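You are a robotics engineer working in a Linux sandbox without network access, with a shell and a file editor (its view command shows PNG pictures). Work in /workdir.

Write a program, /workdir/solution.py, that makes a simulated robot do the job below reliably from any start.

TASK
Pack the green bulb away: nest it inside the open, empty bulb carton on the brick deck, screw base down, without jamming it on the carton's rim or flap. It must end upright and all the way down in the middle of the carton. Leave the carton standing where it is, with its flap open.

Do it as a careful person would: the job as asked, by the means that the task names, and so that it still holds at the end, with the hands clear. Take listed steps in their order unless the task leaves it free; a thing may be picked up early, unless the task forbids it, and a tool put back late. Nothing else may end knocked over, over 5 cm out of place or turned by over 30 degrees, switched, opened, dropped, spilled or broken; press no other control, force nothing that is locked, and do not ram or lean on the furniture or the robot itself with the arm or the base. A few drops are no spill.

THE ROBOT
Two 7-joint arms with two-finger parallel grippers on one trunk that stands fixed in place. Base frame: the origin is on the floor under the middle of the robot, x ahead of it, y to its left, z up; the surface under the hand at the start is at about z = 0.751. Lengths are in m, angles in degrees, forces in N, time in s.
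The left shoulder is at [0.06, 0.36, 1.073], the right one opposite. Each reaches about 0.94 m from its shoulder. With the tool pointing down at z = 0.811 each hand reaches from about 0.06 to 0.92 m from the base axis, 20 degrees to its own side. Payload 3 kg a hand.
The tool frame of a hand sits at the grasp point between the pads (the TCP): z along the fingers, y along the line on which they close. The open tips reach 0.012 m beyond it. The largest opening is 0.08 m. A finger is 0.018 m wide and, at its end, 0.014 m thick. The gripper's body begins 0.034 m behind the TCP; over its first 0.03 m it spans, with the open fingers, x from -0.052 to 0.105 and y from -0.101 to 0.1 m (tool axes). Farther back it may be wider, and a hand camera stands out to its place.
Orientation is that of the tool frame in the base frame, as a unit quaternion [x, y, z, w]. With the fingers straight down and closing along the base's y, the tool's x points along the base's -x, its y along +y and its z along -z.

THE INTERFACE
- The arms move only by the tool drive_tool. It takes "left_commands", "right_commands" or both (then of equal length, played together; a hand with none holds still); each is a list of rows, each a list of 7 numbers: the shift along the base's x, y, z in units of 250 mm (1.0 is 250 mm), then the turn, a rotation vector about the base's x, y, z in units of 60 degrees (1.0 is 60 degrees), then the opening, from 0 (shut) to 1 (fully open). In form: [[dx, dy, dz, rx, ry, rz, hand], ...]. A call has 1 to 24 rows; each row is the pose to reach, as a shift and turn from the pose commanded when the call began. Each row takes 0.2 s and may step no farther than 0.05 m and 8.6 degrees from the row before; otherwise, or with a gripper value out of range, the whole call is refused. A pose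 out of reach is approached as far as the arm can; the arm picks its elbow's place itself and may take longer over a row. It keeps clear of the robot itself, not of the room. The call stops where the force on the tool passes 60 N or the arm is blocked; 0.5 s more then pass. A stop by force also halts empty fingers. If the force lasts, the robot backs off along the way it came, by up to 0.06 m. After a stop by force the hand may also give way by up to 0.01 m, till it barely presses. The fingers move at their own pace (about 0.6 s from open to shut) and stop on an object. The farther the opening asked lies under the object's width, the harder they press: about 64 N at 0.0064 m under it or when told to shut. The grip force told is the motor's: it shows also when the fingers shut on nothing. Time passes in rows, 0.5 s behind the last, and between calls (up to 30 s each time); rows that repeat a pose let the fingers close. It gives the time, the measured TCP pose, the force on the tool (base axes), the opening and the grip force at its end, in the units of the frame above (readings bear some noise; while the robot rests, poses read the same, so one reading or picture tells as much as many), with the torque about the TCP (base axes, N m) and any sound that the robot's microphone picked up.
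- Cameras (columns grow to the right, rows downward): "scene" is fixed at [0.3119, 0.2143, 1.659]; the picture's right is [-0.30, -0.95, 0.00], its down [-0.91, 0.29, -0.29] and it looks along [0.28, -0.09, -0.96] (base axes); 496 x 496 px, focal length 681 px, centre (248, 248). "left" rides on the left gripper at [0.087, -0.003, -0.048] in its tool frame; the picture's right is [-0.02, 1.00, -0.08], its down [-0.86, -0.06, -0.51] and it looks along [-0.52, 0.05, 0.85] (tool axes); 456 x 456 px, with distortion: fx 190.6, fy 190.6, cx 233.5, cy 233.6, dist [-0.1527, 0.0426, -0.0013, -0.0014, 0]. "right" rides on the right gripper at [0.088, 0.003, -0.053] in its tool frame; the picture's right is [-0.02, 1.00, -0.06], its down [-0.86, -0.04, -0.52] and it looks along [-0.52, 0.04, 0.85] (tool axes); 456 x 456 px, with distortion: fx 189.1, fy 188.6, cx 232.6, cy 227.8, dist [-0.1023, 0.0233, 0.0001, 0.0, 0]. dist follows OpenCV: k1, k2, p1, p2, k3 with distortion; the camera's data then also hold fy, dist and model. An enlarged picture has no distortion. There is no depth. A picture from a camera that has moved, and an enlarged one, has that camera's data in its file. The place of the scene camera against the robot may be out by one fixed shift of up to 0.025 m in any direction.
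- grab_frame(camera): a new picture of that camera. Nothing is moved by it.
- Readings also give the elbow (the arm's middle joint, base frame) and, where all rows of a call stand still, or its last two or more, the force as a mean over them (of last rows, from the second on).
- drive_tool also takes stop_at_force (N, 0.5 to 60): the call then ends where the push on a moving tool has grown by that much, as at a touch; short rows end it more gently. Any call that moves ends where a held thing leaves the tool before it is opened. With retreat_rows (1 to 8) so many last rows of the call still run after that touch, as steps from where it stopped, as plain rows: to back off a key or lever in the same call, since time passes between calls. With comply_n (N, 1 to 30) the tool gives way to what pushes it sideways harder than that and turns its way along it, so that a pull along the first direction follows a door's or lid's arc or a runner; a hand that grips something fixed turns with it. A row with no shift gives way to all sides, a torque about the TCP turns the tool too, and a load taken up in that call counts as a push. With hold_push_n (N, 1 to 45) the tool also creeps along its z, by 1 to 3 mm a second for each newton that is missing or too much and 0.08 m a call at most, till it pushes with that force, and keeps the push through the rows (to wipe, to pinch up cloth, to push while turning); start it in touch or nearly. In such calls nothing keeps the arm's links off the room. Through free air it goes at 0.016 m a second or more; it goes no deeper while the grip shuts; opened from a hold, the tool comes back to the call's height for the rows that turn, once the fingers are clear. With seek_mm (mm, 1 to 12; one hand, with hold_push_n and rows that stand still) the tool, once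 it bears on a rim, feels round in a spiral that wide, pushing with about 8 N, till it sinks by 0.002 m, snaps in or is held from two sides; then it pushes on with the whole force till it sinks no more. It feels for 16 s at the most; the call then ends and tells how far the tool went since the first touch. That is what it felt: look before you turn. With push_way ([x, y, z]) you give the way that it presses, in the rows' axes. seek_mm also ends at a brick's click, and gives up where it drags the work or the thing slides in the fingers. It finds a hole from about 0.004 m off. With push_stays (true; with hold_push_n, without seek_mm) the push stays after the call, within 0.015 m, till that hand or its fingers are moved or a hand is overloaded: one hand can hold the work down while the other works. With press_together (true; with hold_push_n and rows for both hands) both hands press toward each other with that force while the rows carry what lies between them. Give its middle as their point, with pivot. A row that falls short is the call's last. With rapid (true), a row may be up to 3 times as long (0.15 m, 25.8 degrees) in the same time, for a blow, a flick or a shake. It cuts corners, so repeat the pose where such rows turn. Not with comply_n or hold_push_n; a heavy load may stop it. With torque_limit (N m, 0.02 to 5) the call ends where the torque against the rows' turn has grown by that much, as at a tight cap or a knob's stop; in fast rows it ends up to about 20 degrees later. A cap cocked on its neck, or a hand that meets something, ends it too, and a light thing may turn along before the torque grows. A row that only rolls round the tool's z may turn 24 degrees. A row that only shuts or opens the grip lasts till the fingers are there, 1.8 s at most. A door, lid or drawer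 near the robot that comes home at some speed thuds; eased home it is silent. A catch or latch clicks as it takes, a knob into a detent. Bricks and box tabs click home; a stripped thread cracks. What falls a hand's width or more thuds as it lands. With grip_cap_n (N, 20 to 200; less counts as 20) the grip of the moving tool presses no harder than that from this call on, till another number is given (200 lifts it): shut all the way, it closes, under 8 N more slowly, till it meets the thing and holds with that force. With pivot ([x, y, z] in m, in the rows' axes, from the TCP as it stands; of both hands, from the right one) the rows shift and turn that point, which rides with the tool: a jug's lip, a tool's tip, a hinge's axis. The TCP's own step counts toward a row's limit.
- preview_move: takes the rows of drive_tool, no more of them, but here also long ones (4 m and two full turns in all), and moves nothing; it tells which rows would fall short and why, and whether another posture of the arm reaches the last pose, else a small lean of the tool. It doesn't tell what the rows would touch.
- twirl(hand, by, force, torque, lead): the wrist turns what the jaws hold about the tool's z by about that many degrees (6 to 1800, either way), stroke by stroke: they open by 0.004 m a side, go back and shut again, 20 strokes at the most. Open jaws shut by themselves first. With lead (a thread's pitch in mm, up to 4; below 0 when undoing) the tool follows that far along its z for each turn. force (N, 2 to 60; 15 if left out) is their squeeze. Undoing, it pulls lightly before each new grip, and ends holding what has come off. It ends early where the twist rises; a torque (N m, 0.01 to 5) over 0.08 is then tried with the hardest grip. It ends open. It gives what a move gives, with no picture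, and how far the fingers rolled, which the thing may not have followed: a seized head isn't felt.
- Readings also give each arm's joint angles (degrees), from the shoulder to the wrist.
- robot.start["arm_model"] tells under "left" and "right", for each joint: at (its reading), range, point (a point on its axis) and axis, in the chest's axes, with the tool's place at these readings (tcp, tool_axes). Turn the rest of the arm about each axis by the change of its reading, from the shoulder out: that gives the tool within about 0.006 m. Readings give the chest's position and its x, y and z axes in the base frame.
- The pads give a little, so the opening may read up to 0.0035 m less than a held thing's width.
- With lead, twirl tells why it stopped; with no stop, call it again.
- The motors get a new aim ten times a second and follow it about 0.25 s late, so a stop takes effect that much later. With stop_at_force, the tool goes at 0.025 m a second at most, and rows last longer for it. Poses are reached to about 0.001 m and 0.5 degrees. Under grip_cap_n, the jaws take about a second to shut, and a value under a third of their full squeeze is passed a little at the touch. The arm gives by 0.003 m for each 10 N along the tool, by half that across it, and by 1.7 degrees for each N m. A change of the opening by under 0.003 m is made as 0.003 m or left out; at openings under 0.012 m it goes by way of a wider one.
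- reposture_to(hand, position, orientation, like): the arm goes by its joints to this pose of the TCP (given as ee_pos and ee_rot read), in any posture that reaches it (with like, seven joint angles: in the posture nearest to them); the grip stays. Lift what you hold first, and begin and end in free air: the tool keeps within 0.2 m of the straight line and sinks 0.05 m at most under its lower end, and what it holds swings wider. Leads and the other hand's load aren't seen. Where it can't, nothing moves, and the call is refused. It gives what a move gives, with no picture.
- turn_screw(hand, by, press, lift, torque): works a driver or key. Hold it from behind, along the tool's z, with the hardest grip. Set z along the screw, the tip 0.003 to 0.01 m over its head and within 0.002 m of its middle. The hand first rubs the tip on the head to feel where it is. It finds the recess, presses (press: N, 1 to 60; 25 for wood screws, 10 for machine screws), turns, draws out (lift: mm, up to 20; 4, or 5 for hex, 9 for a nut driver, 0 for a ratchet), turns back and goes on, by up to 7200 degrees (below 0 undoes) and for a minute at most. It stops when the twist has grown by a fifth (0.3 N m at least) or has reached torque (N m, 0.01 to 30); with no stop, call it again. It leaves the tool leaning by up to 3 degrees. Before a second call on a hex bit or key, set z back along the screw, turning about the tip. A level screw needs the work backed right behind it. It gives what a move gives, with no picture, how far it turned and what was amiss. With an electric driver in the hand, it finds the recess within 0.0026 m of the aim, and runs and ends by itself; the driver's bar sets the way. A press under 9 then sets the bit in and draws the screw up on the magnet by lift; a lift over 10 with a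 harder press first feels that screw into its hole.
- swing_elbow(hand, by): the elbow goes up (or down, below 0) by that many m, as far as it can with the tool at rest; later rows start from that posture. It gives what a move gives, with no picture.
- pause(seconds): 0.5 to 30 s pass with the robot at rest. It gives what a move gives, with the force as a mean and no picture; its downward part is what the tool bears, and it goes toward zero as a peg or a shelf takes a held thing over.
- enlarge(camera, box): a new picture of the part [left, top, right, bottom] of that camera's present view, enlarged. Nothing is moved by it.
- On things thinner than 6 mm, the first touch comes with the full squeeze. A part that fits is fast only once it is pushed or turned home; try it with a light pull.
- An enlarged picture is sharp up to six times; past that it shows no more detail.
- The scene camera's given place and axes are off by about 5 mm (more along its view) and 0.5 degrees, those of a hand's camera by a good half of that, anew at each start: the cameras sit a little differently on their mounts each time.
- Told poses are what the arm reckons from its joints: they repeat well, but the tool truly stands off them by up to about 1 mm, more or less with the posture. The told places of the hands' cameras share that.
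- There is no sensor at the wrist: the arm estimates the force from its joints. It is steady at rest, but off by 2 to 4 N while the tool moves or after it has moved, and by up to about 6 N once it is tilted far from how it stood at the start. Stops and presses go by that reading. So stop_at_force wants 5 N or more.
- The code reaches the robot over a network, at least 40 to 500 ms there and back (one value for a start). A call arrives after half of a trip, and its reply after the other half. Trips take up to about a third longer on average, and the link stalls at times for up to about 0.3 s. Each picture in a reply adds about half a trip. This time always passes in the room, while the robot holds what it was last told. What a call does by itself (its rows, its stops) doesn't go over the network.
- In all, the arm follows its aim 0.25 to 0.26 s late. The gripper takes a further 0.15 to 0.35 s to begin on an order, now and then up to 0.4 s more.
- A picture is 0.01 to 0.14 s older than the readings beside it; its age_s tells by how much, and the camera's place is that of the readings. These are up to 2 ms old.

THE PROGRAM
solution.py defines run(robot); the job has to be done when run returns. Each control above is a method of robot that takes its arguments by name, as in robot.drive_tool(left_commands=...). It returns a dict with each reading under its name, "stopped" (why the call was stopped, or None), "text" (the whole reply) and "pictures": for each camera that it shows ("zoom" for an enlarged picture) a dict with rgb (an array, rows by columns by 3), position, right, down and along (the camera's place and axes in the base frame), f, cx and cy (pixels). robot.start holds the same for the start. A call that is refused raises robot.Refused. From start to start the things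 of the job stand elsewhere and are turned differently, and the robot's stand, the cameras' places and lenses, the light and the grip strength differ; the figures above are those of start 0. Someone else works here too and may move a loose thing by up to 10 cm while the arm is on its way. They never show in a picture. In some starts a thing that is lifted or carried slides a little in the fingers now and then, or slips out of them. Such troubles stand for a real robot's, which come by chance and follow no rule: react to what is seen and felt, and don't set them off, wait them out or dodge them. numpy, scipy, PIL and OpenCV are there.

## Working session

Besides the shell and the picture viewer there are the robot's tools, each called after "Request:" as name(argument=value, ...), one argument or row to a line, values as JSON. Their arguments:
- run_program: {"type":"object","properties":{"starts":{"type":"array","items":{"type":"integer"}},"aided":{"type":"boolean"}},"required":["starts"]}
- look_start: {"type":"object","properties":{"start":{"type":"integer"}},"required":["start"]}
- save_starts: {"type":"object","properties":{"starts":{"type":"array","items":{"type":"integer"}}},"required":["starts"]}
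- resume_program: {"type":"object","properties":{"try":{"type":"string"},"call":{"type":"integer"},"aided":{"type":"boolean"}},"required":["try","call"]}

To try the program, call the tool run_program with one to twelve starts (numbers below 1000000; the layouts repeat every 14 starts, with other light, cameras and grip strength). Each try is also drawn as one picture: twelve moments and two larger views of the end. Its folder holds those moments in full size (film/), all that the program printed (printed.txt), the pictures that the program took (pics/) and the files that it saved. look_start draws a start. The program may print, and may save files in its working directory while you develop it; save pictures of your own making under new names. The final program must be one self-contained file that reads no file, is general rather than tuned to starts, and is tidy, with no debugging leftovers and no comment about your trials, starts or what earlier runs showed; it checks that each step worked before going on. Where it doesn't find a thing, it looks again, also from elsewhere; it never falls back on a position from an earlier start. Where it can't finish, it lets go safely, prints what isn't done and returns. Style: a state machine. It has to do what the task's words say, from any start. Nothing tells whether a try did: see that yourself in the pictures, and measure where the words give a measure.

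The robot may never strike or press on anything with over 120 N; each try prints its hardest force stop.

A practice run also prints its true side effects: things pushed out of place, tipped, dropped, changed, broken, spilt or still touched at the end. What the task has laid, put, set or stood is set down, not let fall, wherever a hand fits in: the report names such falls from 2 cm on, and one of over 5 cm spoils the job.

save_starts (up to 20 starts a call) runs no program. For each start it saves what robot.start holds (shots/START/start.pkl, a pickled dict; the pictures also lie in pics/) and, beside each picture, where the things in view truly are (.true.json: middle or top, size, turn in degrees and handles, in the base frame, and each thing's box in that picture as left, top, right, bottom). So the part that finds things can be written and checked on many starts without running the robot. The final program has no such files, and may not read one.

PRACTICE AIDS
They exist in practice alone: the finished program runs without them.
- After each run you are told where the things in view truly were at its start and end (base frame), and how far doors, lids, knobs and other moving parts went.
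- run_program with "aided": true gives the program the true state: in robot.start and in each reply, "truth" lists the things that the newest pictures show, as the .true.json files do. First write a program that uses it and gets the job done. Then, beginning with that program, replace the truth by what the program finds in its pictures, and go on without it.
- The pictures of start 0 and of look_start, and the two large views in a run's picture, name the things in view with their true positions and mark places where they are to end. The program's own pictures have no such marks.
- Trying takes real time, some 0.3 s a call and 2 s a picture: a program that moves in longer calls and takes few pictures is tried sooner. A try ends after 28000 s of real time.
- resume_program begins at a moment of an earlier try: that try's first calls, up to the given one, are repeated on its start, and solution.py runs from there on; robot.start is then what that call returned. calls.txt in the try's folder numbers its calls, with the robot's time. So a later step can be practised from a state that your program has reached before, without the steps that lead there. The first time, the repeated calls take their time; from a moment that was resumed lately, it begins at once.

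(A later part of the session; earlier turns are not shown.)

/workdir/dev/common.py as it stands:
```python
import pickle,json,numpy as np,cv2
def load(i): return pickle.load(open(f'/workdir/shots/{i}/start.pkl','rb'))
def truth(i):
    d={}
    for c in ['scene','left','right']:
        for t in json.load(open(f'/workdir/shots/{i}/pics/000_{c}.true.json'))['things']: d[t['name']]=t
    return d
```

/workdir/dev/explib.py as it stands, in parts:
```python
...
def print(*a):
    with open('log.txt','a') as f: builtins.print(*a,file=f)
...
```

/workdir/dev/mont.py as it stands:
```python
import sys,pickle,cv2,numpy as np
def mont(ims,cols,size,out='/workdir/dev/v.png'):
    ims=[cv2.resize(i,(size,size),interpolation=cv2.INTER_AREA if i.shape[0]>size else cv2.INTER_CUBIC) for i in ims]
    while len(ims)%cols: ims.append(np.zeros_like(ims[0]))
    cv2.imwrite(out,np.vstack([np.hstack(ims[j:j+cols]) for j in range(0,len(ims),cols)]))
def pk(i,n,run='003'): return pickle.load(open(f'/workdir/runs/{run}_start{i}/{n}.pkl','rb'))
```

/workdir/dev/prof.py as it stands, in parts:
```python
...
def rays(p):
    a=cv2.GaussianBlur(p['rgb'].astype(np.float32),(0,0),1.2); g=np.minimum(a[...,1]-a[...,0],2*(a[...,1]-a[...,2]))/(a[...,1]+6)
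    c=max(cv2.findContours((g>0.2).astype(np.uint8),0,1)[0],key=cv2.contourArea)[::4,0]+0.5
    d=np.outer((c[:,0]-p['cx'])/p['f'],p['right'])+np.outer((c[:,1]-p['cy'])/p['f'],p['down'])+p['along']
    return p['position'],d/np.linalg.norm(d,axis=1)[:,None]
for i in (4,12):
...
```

```bash
cd /workdir/dev; cat > p1.py <<'E'
"""Packs the green bulb, screw base down, into the open bulb carton.

The bulb and the carton are measured by fitting their shapes to the hand cameras' pictures.
The fingers do not fit into the carton beside the globe, so the globe is held by the very
fingertips, lowered until these are just over the rim, and let go there.

Lengths are in metres, angles in degrees, places in the robot's base frame.
"""
from dataclasses import dataclass, replace
from itertools import product

import cv2
import numpy as np
from scipy.optimize import least_squares
from scipy.spatial.transform import Rotation

UP = np.array([0.0, 0.0, 1.0])
HANDS = ("left", "right")

# Where loose things are looked for: the room in front of the robot, at table heights.
ROOM_LOW = np.array([0.30, -0.75, 0.55])
ROOM_HIGH = np.array([1.00, 0.75, 1.10])

# A household bulb. Its glass is a row of spheres on the axis; all shares are of the globe's radius.
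USUAL_RADIUS = 0.030
GLASS_DEPTHS = np.linspace(0.0, 1.6, 17)
GLASS_RADII = np.interp(GLASS_DEPTHS, [0, 0.1, 0.25, 0.5, 0.75, 1.0, 1.25, 1.6],
                        [1, 0.97, 0.915, 0.785, 0.665, 0.575, 0.50, 0.43])
FOOT_DEPTH = 2.53
LYING_TILT = 77.0

# The carton that goes with a bulb: first guesses as shares of the globe's radius, and its flap.
CARTON_HALF_SHARE = 1.07
CARTON_RIM_SHARE = 1.27
FLAP_SLOPE = 30.0

# How far a hand's camera may sit off its told place (m) and axes (rad).
MOUNT_SPREAD = np.array([0.003, 0.003, 0.004, 0.005, 0.005, 0.005])


# ---------------------------------------------------------------- geometry

def unit(v):
    return v / np.linalg.norm(v, axis=-1, keepdims=True)


def heading(angle):
    return np.array([np.cos(np.radians(angle)), np.sin(np.radians(angle)), 0.0])


def bearing(v):
    return np.degrees(np.arctan2(v[1], v[0]))


def wrapped(angle):
    return (angle + 180.0) % 360.0 - 180.0


def flat_distance(a, b):
    return np.linalg.norm((a - b)[..., :2], axis=-1)


def tilt_of(axis):
    return np.degrees(np.arccos(np.clip(axis[2], -1.0, 1.0)))


def turn_between(a, b):
    normal = np.cross(a, b)
    sine = np.linalg.norm(normal)
    return Rotation.from_rotvec(normal / max(sine, 1e-12) * np.arctan2(sine, a @ b))


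@dataclass
class Bulb:
    centre: np.ndarray      # of the globe
    axis: np.ndarray        # from the screw base to the crown
    radius: float
    stretch: float = 1.0    # of the length against the width

    @property
    def crown(self):
        return self.radius * self.stretch

    @property
    def foot(self):
        return FOOT_DEPTH * self.crown

    def ray_gaps(self, origin, rays):
        """How far each ray passes outside the glass."""
        squeeze = np.eye(3) + (1.0 / self.stretch - 1.0) * np.outer(self.axis, self.axis)
        spheres = squeeze @ (self.centre - origin) - np.outer(GLASS_DEPTHS * self.radius, self.axis)
        across = (spheres ** 2).sum(1) - (unit(rays @ squeeze) @ spheres.T) ** 2
        return (np.sqrt(np.maximum(across, 0.0)) - GLASS_RADII * self.radius).min(1)


@dataclass
class Carton:
    centre: np.ndarray      # of the opening, at the rim's height
    yaw: float              # towards the flap
    half: float             # half the opening's width

    def place(self, ahead, aside, up=0.0):
        """A point given in half widths from the middle of the opening."""
        return self.centre + self.half * (ahead * heading(self.yaw) + aside * heading(self.yaw + 90) + up * UP)

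    def rim_edges(self):
        corners = [self.place(a, b) for a, b in ((1, -1), (1, 1), (-1, 1), (-1, -1))]
        return [(corners[i], corners[(i + 1) % 4]) for i in range(4)]

    def on_flap(self, out, aside):
        slope = np.radians(FLAP_SLOPE)
        return self.place(1 + 2.05 * out * np.cos(slope), 1.03 * aside, 2.05 * out * np.sin(slope))

    def flap_edges(self):
        return [(self.on_flap(0, -1), self.on_flap(1, -1)), (self.on_flap(0, 1), self.on_flap(1, 1)),
                (self.on_flap(1, -1), self.on_flap(1, 1))]


class View:
    """One picture with its camera. `mount` corrects the camera's told place and axes."""

    def __init__(self, picture, mount=None):
        self.rgb = np.asarray(picture["rgb"], np.float32)
        self.size = np.array(self.rgb.shape[1::-1])
        self.told_origin = np.asarray(picture["position"], float)
        self.told_axes = np.column_stack([picture["right"], picture["down"], picture["along"]])
        self.focal = np.array([picture["f"], picture.get("fy", picture["f"])], float)
        self.middle = np.array([picture["cx"], picture["cy"]], float) - 0.5
        self.dist = np.asarray(picture.get("dist", np.zeros(5)), float)
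        self.origin, self.axes = self.mounted(np.zeros(6) if mount is None else mount)

    def mounted(self, mount):
        return (self.told_origin + self.told_axes @ mount[:3],
                self.told_axes @ Rotation.from_rotvec(mount[3:]).as_matrix())

    def distort(self, xy):
        k1, k2, p1, p2, k3 = self.dist
        x, y = xy[..., 0], xy[..., 1]
        r2 = x * x + y * y
        held = np.minimum(r2, 4.0)
        gain = np.maximum(1 + held * (k1 + held * (k2 + held * k3)), 0.7)
        return np.stack([x * gain + 2 * p1 * x * y + p2 * (r2 + 2 * x * x),
                         y * gain + p1 * (r2 + 2 * y * y) + 2 * p2 * x * y], -1)

    def project(self, points):
        local = (points - self.origin) @ self.axes
        xy = np.clip(local[..., :2] / np.maximum(local[..., 2:], 1e-6), -9.0, 9.0)
        return self.middle + self.focal * self.distort(xy)

    def sights(self, pixels):
        """Unit rays through the pixels, in the camera's axes."""
        seen = (pixels - self.middle) / self.focal
        xy = seen.copy()
        for _ in range(25):
            xy += 0.6 * (seen - self.distort(xy))
        return unit(np.concatenate([xy, np.ones_like(xy[..., :1])], -1))

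    def shows(self, pixels, margin=2.0):
        return ((pixels >= margin) & (pixels <= self.size - 1 - margin)).all(-1)

    def sample(self, pixels):
        grid = np.float32(pixels).reshape(-1, pixels.shape[-2], 2)
        colours = cv2.remap(self.rgb, grid, None, cv2.INTER_LINEAR, borderMode=cv2.BORDER_REPLICATE)
        return colours.reshape(*pixels.shape[:-1], 3)


def solve(misfit, count):
    """Robust least squares from zero; misfit returns (gaps in m, prior terms in spreads)."""
    def residuals(x, scale):
        gaps, priors = misfit(x)
        return np.concatenate([np.sign(gaps) * np.sqrt(np.log1p((gaps / scale) ** 2)), priors])

    x = np.zeros(count)
    for scale in (0.004, 0.0012, 0.0005):
        x = least_squares(residuals, x, args=(scale,), max_nfev=25, ftol=1e-4).x
    return x


# ---------------------------------------------------------------- seeing the bulb

def tint(view, channel, blur):
    """How strongly each pixel is of pure red (channel 0) or green (channel 1)."""
    red, green, blue = cv2.split(cv2.GaussianBlur(view.rgb, (0, 0), blur))
    if channel == 0:
        return (red - np.maximum(green, blue)) / (red + 8.0) - 0.2
    return np.minimum(green - red, 2.0 * (green - blue)) / (green + 8.0)


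def outlines(mask):
    return cv2.findContours(mask.astype(np.uint8), cv2.RETR_EXTERNAL, cv2.CHAIN_APPROX_NONE)[0]


def spot_globes(view, channel=1):
    """Rough places of the coloured globes in a picture, by their apparent size, best first."""
    strength = tint(view, channel, 0.8)
    found = []
    for outline in outlines(strength > 0.3):
        if cv2.contourArea(outline) < 60:
            continue
        blob = np.zeros(strength.shape, np.uint8)
        cv2.fillPoly(blob, [cv2.convexHull(outline)], 1)
        depth = cv2.distanceTransform(np.pad(blob, 1), cv2.DIST_L2, cv2.DIST_MASK_PRECISE)[1:-1, 1:-1]
        roundness = np.pi * depth.max() ** 2 / blob.sum()
        solidity = cv2.contourArea(outline) / blob.sum()
        if roundness < 0.5 or solidity < 0.72:
            continue
        core = np.argwhere(depth > 0.6 * depth.max())[:, ::-1]
        core = view.sights(core[::1 + len(core) // 400].astype(float))
        border = view.sights(outlines(blob)[0][:, 0].astype(float))
        nearest = (core @ border.T).max(1)
        sine = np.sqrt(1.0 - nearest.min() ** 2)
        place = view.origin + view.axes @ core[nearest.argmin()] * 0.95 * USUAL_RADIUS / sine
        if (place > ROOM_LOW - 0.08).all() and (place < ROOM_HIGH + 0.08).all():
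            found.append((np.median(strength[blob > 0]) * solidity * min(roundness, 0.8), place))
    return sorted(found, key=lambda item: -item[0])


def locate_globes(views, channel=1):
    """Places of the globes that the views show, crossed between the views, best first."""
    spots = [(view, score, place) for view in views for score, place in spot_globes(view, channel)[:4]]
    found = [(score, place) for _, score, place in spots]
    for i, (view_a, score_a, a) in enumerate(spots):
        for view_b, score_b, b in spots[:i]:
            if view_a is view_b:
                continue
            weights = []
            for view, place in ((view_a, a), (view_b, b)):
                span = np.linalg.norm(place - view.origin)
                along = np.outer(place - view.origin, place - view.origin) / span ** 2
                weights.append(along / (0.1 * span) ** 2 + (np.eye(3) - along) / (0.002 + 0.02 * span ** 2) ** 2)
            place = np.linalg.solve(sum(weights), weights[0] @ a + weights[1] @ b)
            if sum((p - place) @ w @ (p - place) for p, w in zip((a, b), weights)) < 16.0:
                found.append((score_a + score_b - np.sqrt(np.trace(np.linalg.inv(sum(weights)))) * 5, place))
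    places = []
    for _, place in sorted(found, key=lambda item: -item[0]):
        if all(np.linalg.norm(place - other) > 0.15 for other in places):
            places.append(place)
    return places


def trace_glass(view, near):
    """Sights along the outline of the green glass that covers the given point, or None."""
    strength = tint(view, 1, 1.2)
    pixel = view.project(near)
    reach = view.focal[0] * USUAL_RADIUS / np.linalg.norm(near - view.origin)
    disc = np.zeros(strength.shape, np.uint8)
    cv2.circle(disc, tuple(int(v) for v in pixel), int(0.7 * reach), 1, -1)
    level = np.percentile(strength[disc > 0], 70) if disc.any() else 0.0
    if level < 0.25:
        return None
    mask = cv2.morphologyEx(np.uint8(strength > 0.42 * level), cv2.MORPH_OPEN, np.ones((5, 5), np.uint8))
    shapes = [o for o in outlines(mask) if cv2.contourArea(o) > reach ** 2]
    if not shapes:
        return None
    outline = max(shapes, key=lambda o: cv2.pointPolygonTest(o, tuple(map(float, pixel)), True))[:, 0].astype(float)

    # The glass mirrors the room at its very edge, so the true outline is the sharp step just outside the green.
    along = unit(np.roll(outline, -12, 0) - np.roll(outline, 12, 0) + 1e-9)
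    picks = np.linspace(0, len(outline) - 1, 90).astype(int)
    points, outward = outline[picks], along[picks, ::-1] * [-1, 1]
    offsets = np.arange(-3.0, 4.0 + 0.08 * reach, 0.5)
    strips = points[:, None] + offsets[:, None] * outward[:, None]
    colours = sum(view.sample(strips + side * along[picks, None]) for side in (-3, -1.5, 0, 1.5, 3))
    steps = np.linalg.norm(colours[:, 4:] - colours[:, :-4], axis=2)
    points = points + offsets[steps.argmax(1) + 2, None] * outward
    points = points[view.shows(points, 6.0)]
    return view.sights(points) if len(points) > 40 else None


def fit_bulb(guess, traces, spread, calibrate=False):
    """Fits the bulb to (view, sights) pairs. `spread` tells how unsure the guess is in
    (place, axis, radius, stretch). Returns the bulb, the camera's mount, and the share of
    the outline that fits in the worst view."""
    across = turn_between(UP, guess.axis).as_matrix()[:, :2]

    def build(x):
        return Bulb(guess.centre + spread[0] * x[:3], unit(guess.axis + across @ x[3:5] * spread[1]),
                    guess.radius + spread[2] * x[5], guess.stretch + spread[3] * x[6])

    def gaps(x):
        bulb = build(x)
        cameras = [v.mounted(x[7:] * MOUNT_SPREAD) if calibrate else (v.origin, v.axes) for v, _ in traces]
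        return [bulb.ray_gaps(origin, sights @ axes.T) for (origin, axes), (_, sights) in zip(cameras, traces)]

    x = solve(lambda x: (np.concatenate(gaps(x)), 2.0 * x), 13 if calibrate else 7)
    return build(x), x[7:] * MOUNT_SPREAD if calibrate else None, min(np.mean(abs(g) < 0.001) for g in gaps(x))


# ---------------------------------------------------------------- seeing the carton

def edge_share(across, along):
    """0 to 1: how clearly colour steps across a line rather than along it."""
    return np.maximum(across - 2.0 * along, 0.0) / (across + 10.0)


def edge_support(view, a, b, slack):
    """How well the picture shows a straight edge within `slack` of the line from a to b."""
    pixels = view.project(np.linspace(a, b, 18)[1:-1])
    seen = view.shows(pixels)
    along = unit(np.gradient(pixels, axis=0) + 1e-9)
    normal = along[:, ::-1] * [-1, 1]
    reach = slack * view.focal[0] / np.linalg.norm(a - view.origin)
    strips = pixels + np.linspace(-reach, reach, 9)[:, None, None] * normal
    steps = [np.linalg.norm(view.sample(strips + d) - view.sample(strips - d), axis=2) for d in (normal, along)]
    return (edge_share(*steps) * seen).mean(1).max()


def carton_likeness(view, carton):
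    """0 to 1: whether a plain, pale flap with straight edges stands at a darker opening."""
    grid = list(product((-0.6, -0.2, 0.2, 0.6), repeat=2))
    flap = view.sample(view.project(np.array([carton.on_flap(0.4 + 0.4 * a, b) for a, b in grid])))
    inside = view.sample(view.project(np.array([carton.place(a, b) for a, b in grid])))
    pale, dark = np.median(flap, 0) + 1.0, np.median(inside, 0) + 1.0
    contrast = np.clip((1.0 - dark.mean() / pale.mean()) / 0.3, 0.05, 1.0)
    plain = np.mean(np.linalg.norm(flap - pale, axis=1) < 0.35 * pale.mean())
    grey = np.prod([np.clip((c.min() / c.max() - 0.45) / 0.25, 0.05, 1.0) for c in (pale, dark + 15.0)])
    edges = np.mean([edge_support(view, a, b, 0.004) for a, b in carton.flap_edges()])
    return contrast * plain * grey * (0.2 + 0.8 * edges)


def spot_cartons(view, rim, half, low, high, cell=0.002):
    """(score, carton) for the square openings that the picture shows at the rim's height, best first."""
    xs, ys = np.arange(low[0], high[0], cell), np.arange(low[1], high[1], cell)
    plane = np.stack([*np.meshgrid(xs, ys), np.full((len(ys), len(xs)), rim)], -1)
    pixels = view.project(plane)
    blur = max(0.3, 0.4 * cell * view.focal[0] / abs(view.origin[2] - rim))
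    top = cv2.remap(cv2.GaussianBlur(view.rgb, (0, 0), blur), np.float32(pixels), None, cv2.INTER_LINEAR,
                    borderMode=cv2.BORDER_REPLICATE)
    seen = np.float32(view.shows(pixels))
    gx, gy = (cv2.Scharr(top, -1, *order, scale=1 / 16) for order in ((1, 0), (0, 1)))
    xx, xy, yy = (gx * gx).sum(2), (gx * gy).sum(2), (gy * gy).sum(2)

    def sides(angle, across, along):
        c, s, _ = heading(angle) * half / cell
        size = int(half / cell)
        line = np.zeros((2 * size + 1,) * 2, np.float32)
        for t in np.linspace(-0.85, 0.85, 4 * size):
            line[round(size + t * c), round(size - t * s)] += 0.25 / size
        lines = cv2.dilate(cv2.filter2D(edge_share(across, along) * seen, -1, line), np.ones((3, 3), np.uint8))
        return [cv2.warpAffine(lines, np.float32([[1, 0, k * c], [0, 1, k * s]]), lines.shape[::-1]) for k in (-1, 1)]

    angles = np.arange(0.0, 90.0, 5.0)
    squares = []
    for angle in angles:
        c, s, _ = np.float32(heading(angle))
        ahead = np.sqrt(np.abs(c * c * xx + 2 * c * s * xy + s * s * yy))
        aside = np.sqrt(np.abs(s * s * xx - 2 * c * s * xy + c * c * yy))
        squares.append(np.prod(np.array(sides(angle, ahead, aside) + sides(angle + 90, aside, ahead)) + 0.03, 0))
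    best = cv2.GaussianBlur(np.max(squares, 0), (0, 0), 1.0)
    peaks = np.argwhere((best == cv2.dilate(best, np.ones((7, 7), np.uint8))) & (best > 0.2 ** 4))
    found = []
    for row, column in sorted(peaks, key=lambda p: -best[p[0], p[1]])[:12]:
        angle = angles[np.argmax([square[row, column] for square in squares])]
        for quarter in range(4):
            carton = Carton(plane[row, column].copy(), angle + 90.0 * quarter, half)
            found.append((np.sqrt(best[row, column]) * carton_likeness(view, carton), carton))
    return sorted(found, key=lambda item: -item[0])


def trace_rim(view, carton, slack, hider=None):
    """For each side of the opening that shows: (its number, sights along the step from pale rim to dark inside)."""
    found = []
    cell = 0.00025
    offsets = np.arange(-slack - 2 * cell, slack + 2.5 * cell, cell)
    for side, (a, b) in enumerate(carton.rim_edges()):
        points = np.linspace(a, b, 48)[4:-4]
        shares = np.linspace(0.0, 1.0, len(points))
        seen = view.shows(view.project(points), 6.0)
        if hider is not None:
            seen &= ~hider(points)
        if seen.sum() < 10:
            continue
        points, shares = points[seen], shares[seen]
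        inward = unit(carton.centre - (a + b) / 2)
        light = np.log(view.sample(view.project(points[:, None] + offsets[:, None] * inward)).mean(2) + 40.0)
        drop = np.minimum(light[:, :-4] - light[:, 4:], 0.5)
        first, last = np.meshgrid(*[np.arange(drop.shape[1])] * 2)
        lines = first.reshape(-1, 1) * (1 - shares) + last.reshape(-1, 1) * shares
        drops = drop[np.arange(len(points)), np.rint(lines).astype(int)]
        means = drops.mean(1)
        if np.percentile(drops[means.argmax()], 30) > 0.015:
            line = lines[means > 0.96 * means.max()].mean(0)
            found.append((side, view.sights(view.project(points + np.outer(offsets[2] + cell * line, inward))[::3])))
    return found


def fit_carton(guess, traces, spread, calibrate=False):
    """Fits the carton to (view, rim trace) pairs. `spread` tells how unsure the guess is in
    (place, height, yaw, width). Returns the carton and the share of the rim that fits in the worst view."""
    def build(x):
        return Carton(guess.centre + x[:3] * [spread[0], spread[0], spread[1]],
                      guess.yaw + spread[2] * x[3], guess.half + spread[3] * x[4])

    def gaps(x):
        edges = build(x).rim_edges()
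        cameras = [v.mounted(x[5:] * MOUNT_SPREAD) if calibrate else (v.origin, v.axes) for v, _ in traces]
        return [np.concatenate([unit(np.cross(sights @ axes.T, edges[side][1] - edges[side][0]))
                                @ (edges[side][0] - origin) for side, sights in trace]) for (origin, axes), (view, trace) in zip(cameras, traces)]

    x = solve(lambda x: (np.concatenate(gaps(x)), 2.0 * x), 11 if calibrate else 5)
    fit_carton.mount = x[5:] * MOUNT_SPREAD if calibrate else None
    return build(x), min(np.mean(abs(g) < 0.001) for g in gaps(x))
E
cat > t1.py <<'E'
from p1 import *
from mont import *
from common import load,truth
import time
np.set_printoptions(suppress=True,precision=1,linewidth=200)
def geo(T):
    g=T['green bulb']; b=T['light bulb box']; l=T['bulb box lid']
    G=np.array(g['centre']); G[2]+=g['size'][2]*23/106; B=np.array(b['centre']); B[2]=(b['foot_top_z'][1]+B[2]+b['size'][2]/2)/2
    v=np.array(l['pivot'])-B; fl=np.degrees(np.arctan2(v[1],v[0])); fl=b['yaw']+90*round((fl-b['yaw'])/90)
    return Bulb(G,UP,g['size'][0]/2,g['size'][2]/106/(g['size'][0]/60)),Carton(B,fl,b['size'][0]/2-0.001)
if __name__=='__main__':
  sets=[(f's{i}',[load(i)['pictures'][c] for c in ('left','right','scene')],truth(i)) for i in range(20)]+[(f'v{i}',[pk(i,'survey_'+c)[0] for c in ('left','right','scene')],pk(i,'survey_scene')[1]) for i in range(1,13)]
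  for n,pics,T in sets:
    g,c=geo(T); V=[View(p) for p in pics]; P=locate_globes(V); Rd=locate_globes(V,0); t=time.time()
    rt=np.array(T['red bulb']['centre'])+[0,0,0.023]
    o=[]
    for v in V:
        f=spot_cartons(v,P[0][2]+0.038,0.0325,ROOM_LOW,ROOM_HIGH)
        good=[s for s,k in f if flat_distance(k.centre,c.centre)<0.03 and abs(wrapped(k.yaw-c.yaw))<15]; bad=[s for s,k in f if flat_distance(k.centre,c.centre)>0.09]; near=[s for s,k in f if s not in good+bad]
        o.append('%.2f/%.2f/%.2f'%(max(good+[0]),max(near+[0]),max(bad+[0])))
    print(n,len(P),(P[0]-g.centre)*1000,'red',len(Rd),(Rd[0]-rt)*1000 if Rd else None,*o,'%.1fs'%(time.time()-t))
E
python3 t1.py
```

```text
s0 1 [ 9.4 -6.  -5.6] red 1 [  9.2  -1.7 -11.5] 0.17/0.05/0.05 0.32/0.01/0.06 0.37/0.17/0.04 1.3s
s1 1 [-6.9 -1.9  3.9] red 1 [-9.5  1.8  8.1] 0.47/0.16/0.05 0.35/0.01/0.05 0.28/0.03/0.02 1.2s
s2 1 [-5.9  0.9 -0.7] red 1 [-5.  -1.4 -2.5] 0.26/0.14/0.07 0.02/0.03/0.08 0.42/0.21/0.02 1.2s
s3 2 [-2.   1.6 -4.4] red 2 [-0.5  2.  -4. ] 0.24/0.08/0.03 0.18/0.13/0.05 0.00/0.13/0.07 1.3s
s4 2 [ 22.1  13.5 -41.6] red 2 [ 36.7 -15.9 -52. ] 0.38/0.19/0.06 0.00/0.21/0.05 0.32/0.15/0.04 1.3s
s5 1 [-2.2 -0.2  0. ] red 1 [ 6.7 -1.8 -7.4] 0.35/0.06/0.05 0.25/0.03/0.05 0.43/0.14/0.05 1.2s
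s6 1 [  8.8  -5.5 -20.1] red 1 [ 3.1 -2.4 -4. ] 0.27/0.04/0.10 0.27/0.04/0.05 0.40/0.16/0.04 1.2s
s7 1 [  6.6  -5.4 -14.6] red 1 [ 23.3 -22.  -41.4] 0.34/0.16/0.06 0.24/0.08/0.04 0.19/0.10/0.05 1.2s
s8 1 [-0.9 -1.2 -0.1] red 1 [ 0.2  3.1 -9.3] 0.34/0.01/0.06 0.37/0.12/0.05 0.47/0.01/0.02 1.2s
s9 2 [ 10.9   1.8 -19. ] red 1 [ 27.2   0.6 -49.4] 0.43/0.01/0.07 0.51/0.01/0.08 0.45/0.16/0.03 1.2s
s10 2 [  6.6 -10.4 -21.8] red 2 [ 10.6  -3.7 -23. ] 0.37/0.01/0.08 0.25/0.14/0.05 0.43/0.17/0.03 1.2s
s11 1 [ 8.6 -6.3 -8. ] red 1 [ 23.5  -4.2 -33.3] 0.07/0.07/0.03 0.06/0.00/0.06 0.31/0.15/0.06 1.2s
s12 1 [ 0.7 -2.7 -1.6] red 1 [  5.   -5.5 -13.4] 0.38/0.12/0.06 0.16/0.00/0.03 0.40/0.05/0.02 1.2s
s13 1 [ 14.6   3.1 -24.4] red 1 [ 19.6 -10.1 -37.3] 0.05/0.28/0.05 0.11/0.07/0.04 0.46/0.16/0.04 1.3s
s14 1 [ 1.2 -0.7 -7. ] red 2 [ 18.2 -12.  -29.9] 0.22/0.03/0.06 0.26/0.00/0.04 0.35/0.18/0.03 1.2s
s15 1 [-10.2   3.5  10.2] red 1 [-9.3  6.6  9.2] 0.43/0.17/0.06 0.00/0.00/0.07 0.35/0.02/0.03 1.2s
s16 1 [-1.9  2.  -7.7] red 1 [  6.2  -5.9 -20.8] 0.23/0.02/0.04 0.08/0.11/0.07 0.39/0.16/0.04 1.4s
s17 2 [-1.8 -0.3 -2.4] red 1 [-0.6  0.9 -2.9] 0.40/0.14/0.02 0.21/0.07/0.05 0.00/0.10/0.02 1.3s
s18 1 [ 23.4   5.5 -43. ] red 2 [ 37.3 -22.  -55.1] 0.26/0.25/0.07 0.00/0.14/0.05 0.34/0.17/0.04 1.2s
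s19 1 [ 8.   3.7 -8.7] red 2 [ 21.2  -2.8 -20.3] 0.39/0.12/0.05 0.19/0.04/0.02 0.41/0.18/0.03 1.2s
v1 1 [-6.9  0.2  6.9] red 1 [-5.   4.2  6.9] 0.42/0.16/0.04 0.23/0.07/0.04 0.00/0.00/0.04 1.2s
v2 1 [-0.   0.8  1.7] red 1 [-3.2 -1.3  0.5] 0.32/0.13/0.08 0.00/0.00/0.05 0.21/0.08/0.03 1.2s
v3 2 [-4.   0.3  0.9] red 3 [-3.4  1.9  5.3] 0.25/0.15/0.04 0.00/0.00/0.02 0.10/0.13/0.06 1.2s
v4 2 [  0.4   8.8 -39.5] red 1 [ 13.2 -31.5 -67. ] 0.29/0.21/0.06 0.06/0.07/0.03 0.26/0.15/0.05 1.2s
v5 1 [-3.   0.1 -1.2] red 1 [  3.5  -2.7 -11.8] 0.41/0.17/0.04 0.27/0.05/0.04 0.42/0.12/0.02 1.3s
v6 1 [ 0.8 -0.6 -2.3] red 1 [ 2.5 -3.1 -5.7] 0.12/0.08/0.06 0.44/0.07/0.02 0.49/0.17/0.04 1.2s
v7 2 [ -5.8  -4.2 -32.2] red 1 [ -0.2 -31.1 -50.1] 0.32/0.14/0.05 0.01/0.03/0.05 0.20/0.09/0.04 1.2s
v8 1 [-2.  -2.   0.3] red 1 [ -1.8   3.4 -11. ] 0.35/0.06/0.04 0.35/0.01/0.04 0.46/0.02/0.02 1.3s
v9 1 [ 2.4  4.9 -6.1] red 1 [ 12.5 -27.5 -47.4] 0.00/0.00/0.09 0.37/0.13/0.01 0.00/0.00/0.02 1.3s
v10 1 [ 1.1 -1.6 -6.4] red 1 [ 16.7 -16.7 -52.3] 0.26/0.03/0.03 0.29/0.07/0.03 0.00/0.00/0.04 1.2s
v11 1 [ 4.5 -0.3 -7.9] red 1 [ 1.9 -0.5 -7.1] 0.30/0.12/0.04 0.00/0.03/0.03 0.00/0.00/0.07 1.3s
v12 1 [-1.  -1.8 -0.2] red 1 [-0.1 -4.5 -8.1] 0.38/0.14/0.05 0.02/0.01/0.03 0.13/0.00/0.04 1.2s
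```

```bash
cd /workdir/dev; cat > t2.py <<'E'
from t1 import *
rng=np.random.default_rng(0)
for i in range(1,13):
    g,c=geo(pk(i,'box0')[1]); t=time.time()
    V=[View(pk(i,f'bulb{k}')[0]) for k in range(3)]
    g0=Bulb(g.centre+rng.normal(0,0.006,3),UP,0.03)
    tr=[(v,trace_glass(v,g0.centre)) for v in V]
    b0,_,q0=fit_bulb(g0,tr,(0.03,0,0.003,0.05))
    b,m,q=fit_bulb(g0,tr,(0.03,0,0.003,0.05),True); t=time.time()-t
    V=[View(pk(i,f'box{k}')[0],m) for k in range(3)]
    c0=Carton(c.centre+rng.normal(0,0.001,3),c.yaw+1.5,b.radius*1.07)
    tc=[(v,trace_rim(v,c0,0.004)) for v in V]
    k,qk=fit_carton(c0,tc,(0.02,0.01,10,0.003))
    k2,qk2=fit_carton(c0,tc,(0.02,0.01,10,0.003),True)
    print(i,'raw',(b0.centre-g.centre)*1e3,'cal',(b.centre-g.centre)*1e3,'r%.1f st%.2f q%.2f'%((b.radius-g.radius)*1e3,b.stretch-g.stretch,q),'| box',(k.centre-c.centre)*1e3,'y%.1f h%.1f q%.2f'%(k.yaw-c.yaw,(k.half-c.half)*1e3,qk),[len(x[1]) for x in tc],'own',(k2.centre-c.centre)*1e3,'%.2f'%qk2,'dm',(fit_carton.mount-m)*1e3,'%.3f %.3f %.1fs'%(k.half/b.radius,(k.centre-b.centre)[2]/b.crown,t))
E
python3 t2.py
```

```text
1 raw [-0.2 -2.5 -3.7] cal [ 0.4 -0.1 -0.7] r0.1 st-0.02 q0.82 | box [-0.2  0.1  0.8] y0.7 h-0.9 q0.75 [4, 4, 4] own [ 0.2  0.3 -0.7] 0.93 dm [ 0.  -1.4  3.   0.4 -0.8  1.4] 1.047 1.324 0.1s
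2 raw [-0.7  0.3  5.8] cal [-0.1 -0.8  0.8] r0.1 st0.01 q0.86 | box [ 0.7 -1.   1.9] y0.3 h-0.4 q1.00 [4, 4, 4] own [ 0.6 -0.8  1.3] 1.00 dm [ 0.1 -0.1 -2.  -0.9 -0.7  0.8] 1.050 1.281 0.1s
3 raw [ -0.7   0.7 -11.3] cal [-0.7 -0.1 -0.9] r0.0 st-0.01 q0.88 | box [-0.  -0.2 -0.4] y-0.4 h-0.5 q1.00 [4, 4, 4] own [-0.1 -0.2 -0.2] 1.00 dm [-0.2  0.1 -0.4 -0.4  0.8  0. ] 1.048 1.290 0.1s
4 raw [ 1.  -0.1  0.8] cal [ 0.  -0.2  0.4] r-0.0 st-0.03 q0.93 | box [-0.1  1.   1.2] y-0.2 h-0.4 q1.00 [4, 4, 4] own [0.3 0.9 1. ] 1.00 dm [ 0.1  0.3 -0.4  0.1  1.9  0.7] 1.042 1.327 0.1s
5 raw [-0.  -0.2 -0.6] cal [-0.7  0.4  0. ] r-0.0 st0.01 q0.69 | box [-0.4  0.1  0.2] y0.3 h-0.3 q1.00 [4, 4, 4] own [-0.4  0.1  0.5] 1.00 dm [-0.1  0.4 -1.6 -0.6  0.2 -0.4] 1.056 1.265 0.1s
6 raw [2.4 2.  1.6] cal [ 1.2  0.7 -1.7] r-0.0 st-0.01 q0.86 | box [ 0.2  0.2 -1.3] y0.2 h-0.7 q1.00 [4, 4, 4] own [ 0.   0.1 -1.8] 1.00 dm [ 0.2 -0.6 -0.1 -2.2 -0.1 -0.7] 1.044 1.296 0.1s
7 raw [ 1.2  0.1 -1.6] cal [0.5 0.5 0.7] r-0.2 st-0.00 q0.90 | box [0.3 1.1 2.3] y-0.1 h-0.4 q0.75 [4, 4, 4] own [0.4 0.9 2.5] 0.75 dm [ 0.2 -0.1  1.8  1.   1.1 -0.6] 1.047 1.325 0.1s
8 raw [ 1.1 -3.7 -1.2] cal [ 0.1 -0.7 -1.2] r-0.1 st-0.02 q0.84 | box [-1.2 -0.2 -0.4] y-0.3 h-0.8 q1.00 [4, 4, 4] own [-0.8 -0.1  0.1] 1.00 dm [ 0.6  0.9 -3.1 -1.1 -0.4  1.3] 1.046 1.324 0.1s
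9 raw [-0.2 -2.7 -6.4] cal [0.9 0.  1. ] r-0.0 st0.01 q0.87 | box [ 0.3 -0.1  0.9] y0.2 h0.1 q1.00 [4, 4, 4] own [ 0.5 -0.1  0.7] 1.00 dm [-0.3  0.  -0.4  0.7  1.3 -0.9] 1.057 1.260 0.1s
10 raw [ 1.7 -1.4 -6.8] cal [ 0.9 -0.6  0.3] r0.6 st-0.02 q0.76 | box [ 1.3  0.5 -0.3] y0.4 h0.1 q1.00 [4, 4, 4] own [1.6 0.  0.4] 1.00 dm [ 0.2 -2.   7.9 -1.8 -3.9  3.9] 1.057 1.243 0.1s
11 raw [0.  0.4 6.1] cal [ 0.1 -0.3  1.8] r0.1 st0.01 q0.86 | box [ 0.6 -0.   2.3] y-0.2 h-0.1 q0.77 [4, 4, 4] own [0.7 0.  1. ] 0.75 dm [-0.1 -1.4  2.8 -1.3  1.8 -1.9] 1.044 1.264 0.1s
12 raw [-0.9 -1.9 -0.8] cal [-0.7 -1.2  1.3] r-0.1 st-0.01 q0.87 | box [-0.1 -1.2  1.6] y-0.0 h-1.2 q1.00 [4, 4, 4] own [ 0.5 -1.   0.2] 1.00 dm [-0.5 -0.2 -1.1 -0.6 -2.   0.8] 1.044 1.312 0.1s
```

```bash
cd /workdir/dev; cat > t3.py <<'E'
from t1 import *
rng=np.random.default_rng(0); ims=[]
for i in range(1,13):
    g,c=geo(pk(i,'box0')[1])
    V=[View(pk(i,f'bulb{k}')[0]) for k in range(3)]
    g0=Bulb(g.centre,UP,0.03)
    b,m,q=fit_bulb(g0,[(v,trace_glass(v,g0.centre)) for v in V],(0.03,0,0.003,0.05),True)
    V=[View(pk(i,f'box{k}')[0],m) for k in range(3)]
    k,qk=fit_carton(c,[(v,trace_rim(v,c,0.004)) for v in V],(0.02,0.01,10,0.003))
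    o=[]
    for n in ('bulb3','bulb4','held1','held2','held3','held4','end'):
        p,T,_=pk(i,n); gt,ct=geo(T); v=View(p,m); gs=replace(b,centre=gt.centre+(b.centre-g.centre)); s=trace_glass(v,gs.centre)
        f,_,q=fit_bulb(gs,[(v,s)],(0.003,0.1 if n in('held1','held2','bulb4') else 0,0,0))
        e=(f.centre-gs.centre)*1e3
        txt='%s %.1f/%+.1f q%.2f'%(n[-2:],np.hypot(*e[:2]),e[2],q)+(' t%.0f/%d'%(tilt_of(f.axis),T['green bulb']['tilt']) if n in('held1','held2','bulb4') else '')
        im=p['rgb'][:,:,::-1].copy()
        for u in v.project(v.origin+s@v.axes.T): cv2.circle(im,(int(u[0]+.5),int(u[1]+.5)),1,(0,255,255),-1)
        if n[0] in 'he':
            tr=trace_rim(v,k,0.006,(lambda P: (f.ray_gaps(v.origin,P-v.origin)<0.004)) if n[0]=='h' else None)
            k2,q2=fit_carton(k,[(v,tr)],(0.01,0.0002,5,0)); e=(k2.centre-k.centre-(ct.centre-c.centre))*1e3
            txt+=' c%.1f q%.1f n%d'%(np.hypot(*e[:2]),q2,len(tr))
            for _,s in tr:
                for u in v.project(v.origin+s@v.axes.T): cv2.circle(im,(int(u[0]+.5),int(u[1]+.5)),1,(0,0,255),-1)
        o.append(txt)
        if i in (1,3,9,11) and n[0]!='b': ims.append(im)
    print(i,' | '.join(o))
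    o=[]
    for n in ('box0_w','box1_w','box2_w','held1_w','end_w','survey_left','survey_right'):
        f=spot_cartons(View(pk(i,n)[0],m if n[0]!='s' else None),b.centre[2]+1.29*b.crown,b.radius*1.07,c.centre-0.2,c.centre+0.2)
        good=[(s,flat_distance(k.centre,c.centre)*1e3) for s,k in f if flat_distance(k.centre,c.centre)<0.015 and abs(wrapped(k.yaw-c.yaw))<15]; bad=[s for s,k in f if s not in [a for a,_ in good]]
        o.append('%.2f(%.0f)/%.2f'%(*max(good+[(0,0)]),max(bad+[0])))
    print('      ',*o)
mont(ims,5,380)
E
python3 t3.py
```

```text
1 b3 0.7/-0.2 q0.94 | b4 1.3/-2.1 q0.79 t2/0 | d1 0.6/-0.7 q0.82 t4/2 c0.2 q1.0 n4 | d2 0.8/-1.0 q0.84 t4/2 c0.5 q1.0 n4 | d3 0.2/-0.5 q0.69 c0.8 q1.0 n3 | d4 0.9/-0.8 q0.79 c1.3 q1.0 n2 | nd 2.5/-3.2 q0.47 c0.7 q1.0 n4
       0.58(2)/0.20 0.52(2)/0.11 0.45(0)/0.14 0.14(0)/0.11 0.33(0)/0.10 0.43(4)/0.16 0.23(8)/0.07
2 b3 0.4/+0.1 q0.76 | b4 0.8/-0.5 q0.78 t4/0 | d1 1.9/-0.7 q0.58 t4/3 c0.3 q1.0 n4 | d2 2.0/+0.0 q0.64 t3/3 c0.2 q1.0 n3 | d3 1.5/-0.5 q0.67 c0.0 q1.0 n3 | d4 2.0/-0.6 q0.60 c0.4 q1.0 n3 | nd 1.2/-0.4 q0.77 c0.9 q1.0 n4
       0.19(2)/0.13 0.28(0)/0.24 0.36(0)/0.16 0.05(3)/0.12 0.43(2)/0.18 0.33(4)/0.13 0.00(0)/0.01
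3 b3 0.3/+0.8 q0.92 | b4 0.3/-0.1 q0.77 t8/0 | d1 0.5/-0.5 q0.77 t7/0 c0.6 q0.7 n3 | d2 1.0/-0.7 q0.74 t9/0 c0.1 q1.0 n3 | d3 1.0/-0.3 q0.69 c0.3 q1.0 n3 | d4 0.1/+0.1 q0.66 c0.9 q1.0 n2 | nd 2.7/-5.1 q0.77 c0.4 q1.0 n4
       0.30(2)/0.15 0.36(2)/0.07 0.27(2)/0.12 0.01(2)/0.08 0.35(2)/0.15 0.28(6)/0.14 0.00(0)/0.01
4 b3 0.3/+0.0 q0.89 | b4 0.9/-2.7 q0.84 t2/0 | d1 0.7/-2.6 q0.68 t7/0 c0.5 q0.8 n4 | d2 0.2/-2.4 q0.71 t6/0 c0.6 q0.7 n4 | d3 0.5/-2.2 q0.62 c0.9 q1.0 n3 | d4 0.6/-2.7 q0.62 c1.1 q1.0 n1 | nd 2.2/-5.3 q0.91 c0.4 q1.0 n4
       0.31(2)/0.17 0.40(2)/0.17 0.28(0)/0.13 0.08(0)/0.16 0.25(4)/0.15 0.28(3)/0.18 0.05(4)/0.07
5 b3 0.1/-0.7 q0.77 | b4 1.8/-5.1 q0.54 t5/0 | d1 1.3/-1.7 q0.80 t2/0 c0.5 q1.0 n3 | d2 1.7/-1.4 q0.81 t2/0 c0.0 q1.0 n3 | d3 1.5/-2.0 q0.78 c0.3 q1.0 n3 | d4 1.3/-1.5 q0.76 c0.6 q1.0 n2 | nd 1.5/-2.6 q0.66 c0.5 q1.0 n4
       0.42(2)/0.16 0.39(3)/0.12 0.35(0)/0.10 0.02(2)/0.08 0.30(0)/0.09 0.41(6)/0.14 0.28(0)/0.07
6 b3 0.5/-1.2 q0.89 | b4 0.9/-2.0 q0.93 t2/0 | d1 1.1/-1.0 q0.87 t2/0 c0.2 q1.0 n3 | d2 0.3/-2.0 q0.91 t2/0 c0.6 q1.0 n3 | d3 1.1/-1.2 q0.82 c0.5 q1.0 n3 | d4 0.7/-1.4 q0.69 c1.0 q1.0 n3 | nd 3.4/-4.0 q0.48 c0.5 q1.0 n4
       0.43(0)/0.16 0.46(3)/0.03 0.37(0)/0.12 0.08(2)/0.12 0.29(4)/0.10 0.12(2)/0.08 0.44(3)/0.06
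7 b3 0.1/+0.4 q0.89 | b4 0.2/-1.1 q0.63 t4/0 | d1 1.5/-0.9 q0.56 t3/0 c0.4 q0.8 n4 | d2 1.1/-1.0 q0.54 t6/0 c0.2 q1.0 n4 | d3 0.5/-1.2 q0.56 c0.8 q1.0 n3 | d4 0.6/-0.3 q0.54 c1.2 q1.0 n2 | nd 3.1/-2.9 q0.60 c0.3 q0.8 n4
       0.35(0)/0.16 0.43(0)/0.12 0.33(2)/0.14 0.13(0)/0.17 0.29(0)/0.09 0.32(4)/0.14 0.00(6)/0.04
8 b3 0.5/-0.3 q0.92 | b4 0.4/-2.2 q0.76 t6/0 | d1 0.6/-3.2 q0.73 t7/0 c0.4 q1.0 n4 | d2 0.4/-4.0 q0.72 t7/0 c0.5 q1.0 n3 | d3 0.9/-3.6 q0.64 c1.2 q1.0 n3 | d4 0.6/-3.4 q0.62 c1.7 q1.0 n3 | nd 0.8/-1.7 q0.79 c0.6 q1.0 n4
       0.46(3)/0.19 0.40(3)/0.05 0.30(0)/0.16 0.03(2)/0.14 0.26(2)/0.11 0.38(6)/0.05 0.39(3)/0.03
9 b3 0.4/+0.1 q0.91 | b4 0.9/-0.9 q0.86 t3/0 | d1 1.8/-0.7 q0.50 t7/0 c0.6 q1.0 n4 | d2 0.6/-3.2 q0.49 t6/0 c0.4 q1.0 n4 | d3 1.1/-3.5 q0.49 c0.5 q1.0 n3 | d4 0.8/-3.6 q0.40 c0.7 q1.0 n2 | nd 1.2/-2.3 q0.70 c0.2 q1.0 n4
       0.50(0)/0.17 0.41(0)/0.03 0.34(0)/0.15 0.04(0)/0.17 0.36(0)/0.15 0.00(0)/0.02 0.51(2)/0.14
10 b3 0.4/+1.0 q0.80 | b4 1.3/-1.2 q0.76 t5/0 | d1 0.2/+1.1 q0.73 t1/1 c0.8 q1.0 n4 | d2 0.2/+1.8 q0.67 t1/1 c0.6 q1.0 n3 | d3 0.4/+0.9 q0.68 c1.1 q1.0 n3 | d4 0.4/+1.9 q0.66 c2.3 q1.0 n3 | nd 0.2/-0.7 q0.83 c0.8 q1.0 n4
       0.46(0)/0.14 0.38(2)/0.15 0.40(4)/0.05 0.01(4)/0.11 0.43(2)/0.17 0.28(2)/0.03 0.35(6)/0.09
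11 b3 0.2/+0.5 q0.89 | b4 0.8/-0.5 q0.78 t5/0 | d1 1.1/-1.3 q0.63 t7/0 c0.5 q0.8 n4 | d2 1.8/-0.6 q0.62 t7/1 c0.8 q0.7 n4 | d3 1.8/-1.4 q0.53 c0.6 q1.0 n3 | d4 2.8/-1.9 q0.54 c1.2 q1.0 n3 | nd 1.6/-2.1 q0.80 c0.2 q1.0 n4
       0.36(2)/0.17 0.25(2)/0.13 0.29(0)/0.16 0.08(2)/0.18 0.25(0)/0.15 0.31(2)/0.11 0.00(0)/0.04
12 b3 0.2/-0.3 q0.98 | b4 0.9/-2.0 q0.64 t12/0 | d1 1.8/-2.7 q0.57 t5/1 c1.0 q1.0 n3 | d2 1.9/-2.8 q0.54 t6/0 c0.6 q1.0 n3 | d3 1.6/-2.8 q0.56 c0.6 q1.0 n3 | d4 0.9/-2.9 q0.51 c2.2 q1.0 n2 | nd 3.8/-4.3 q0.60 c1.2 q1.0 n4
       0.49(3)/0.16 0.49(0)/0.02 0.33(0)/0.17 0.04(0)/0.11 0.40(0)/0.16 0.46(4)/0.16 0.03(8)/0.02
```

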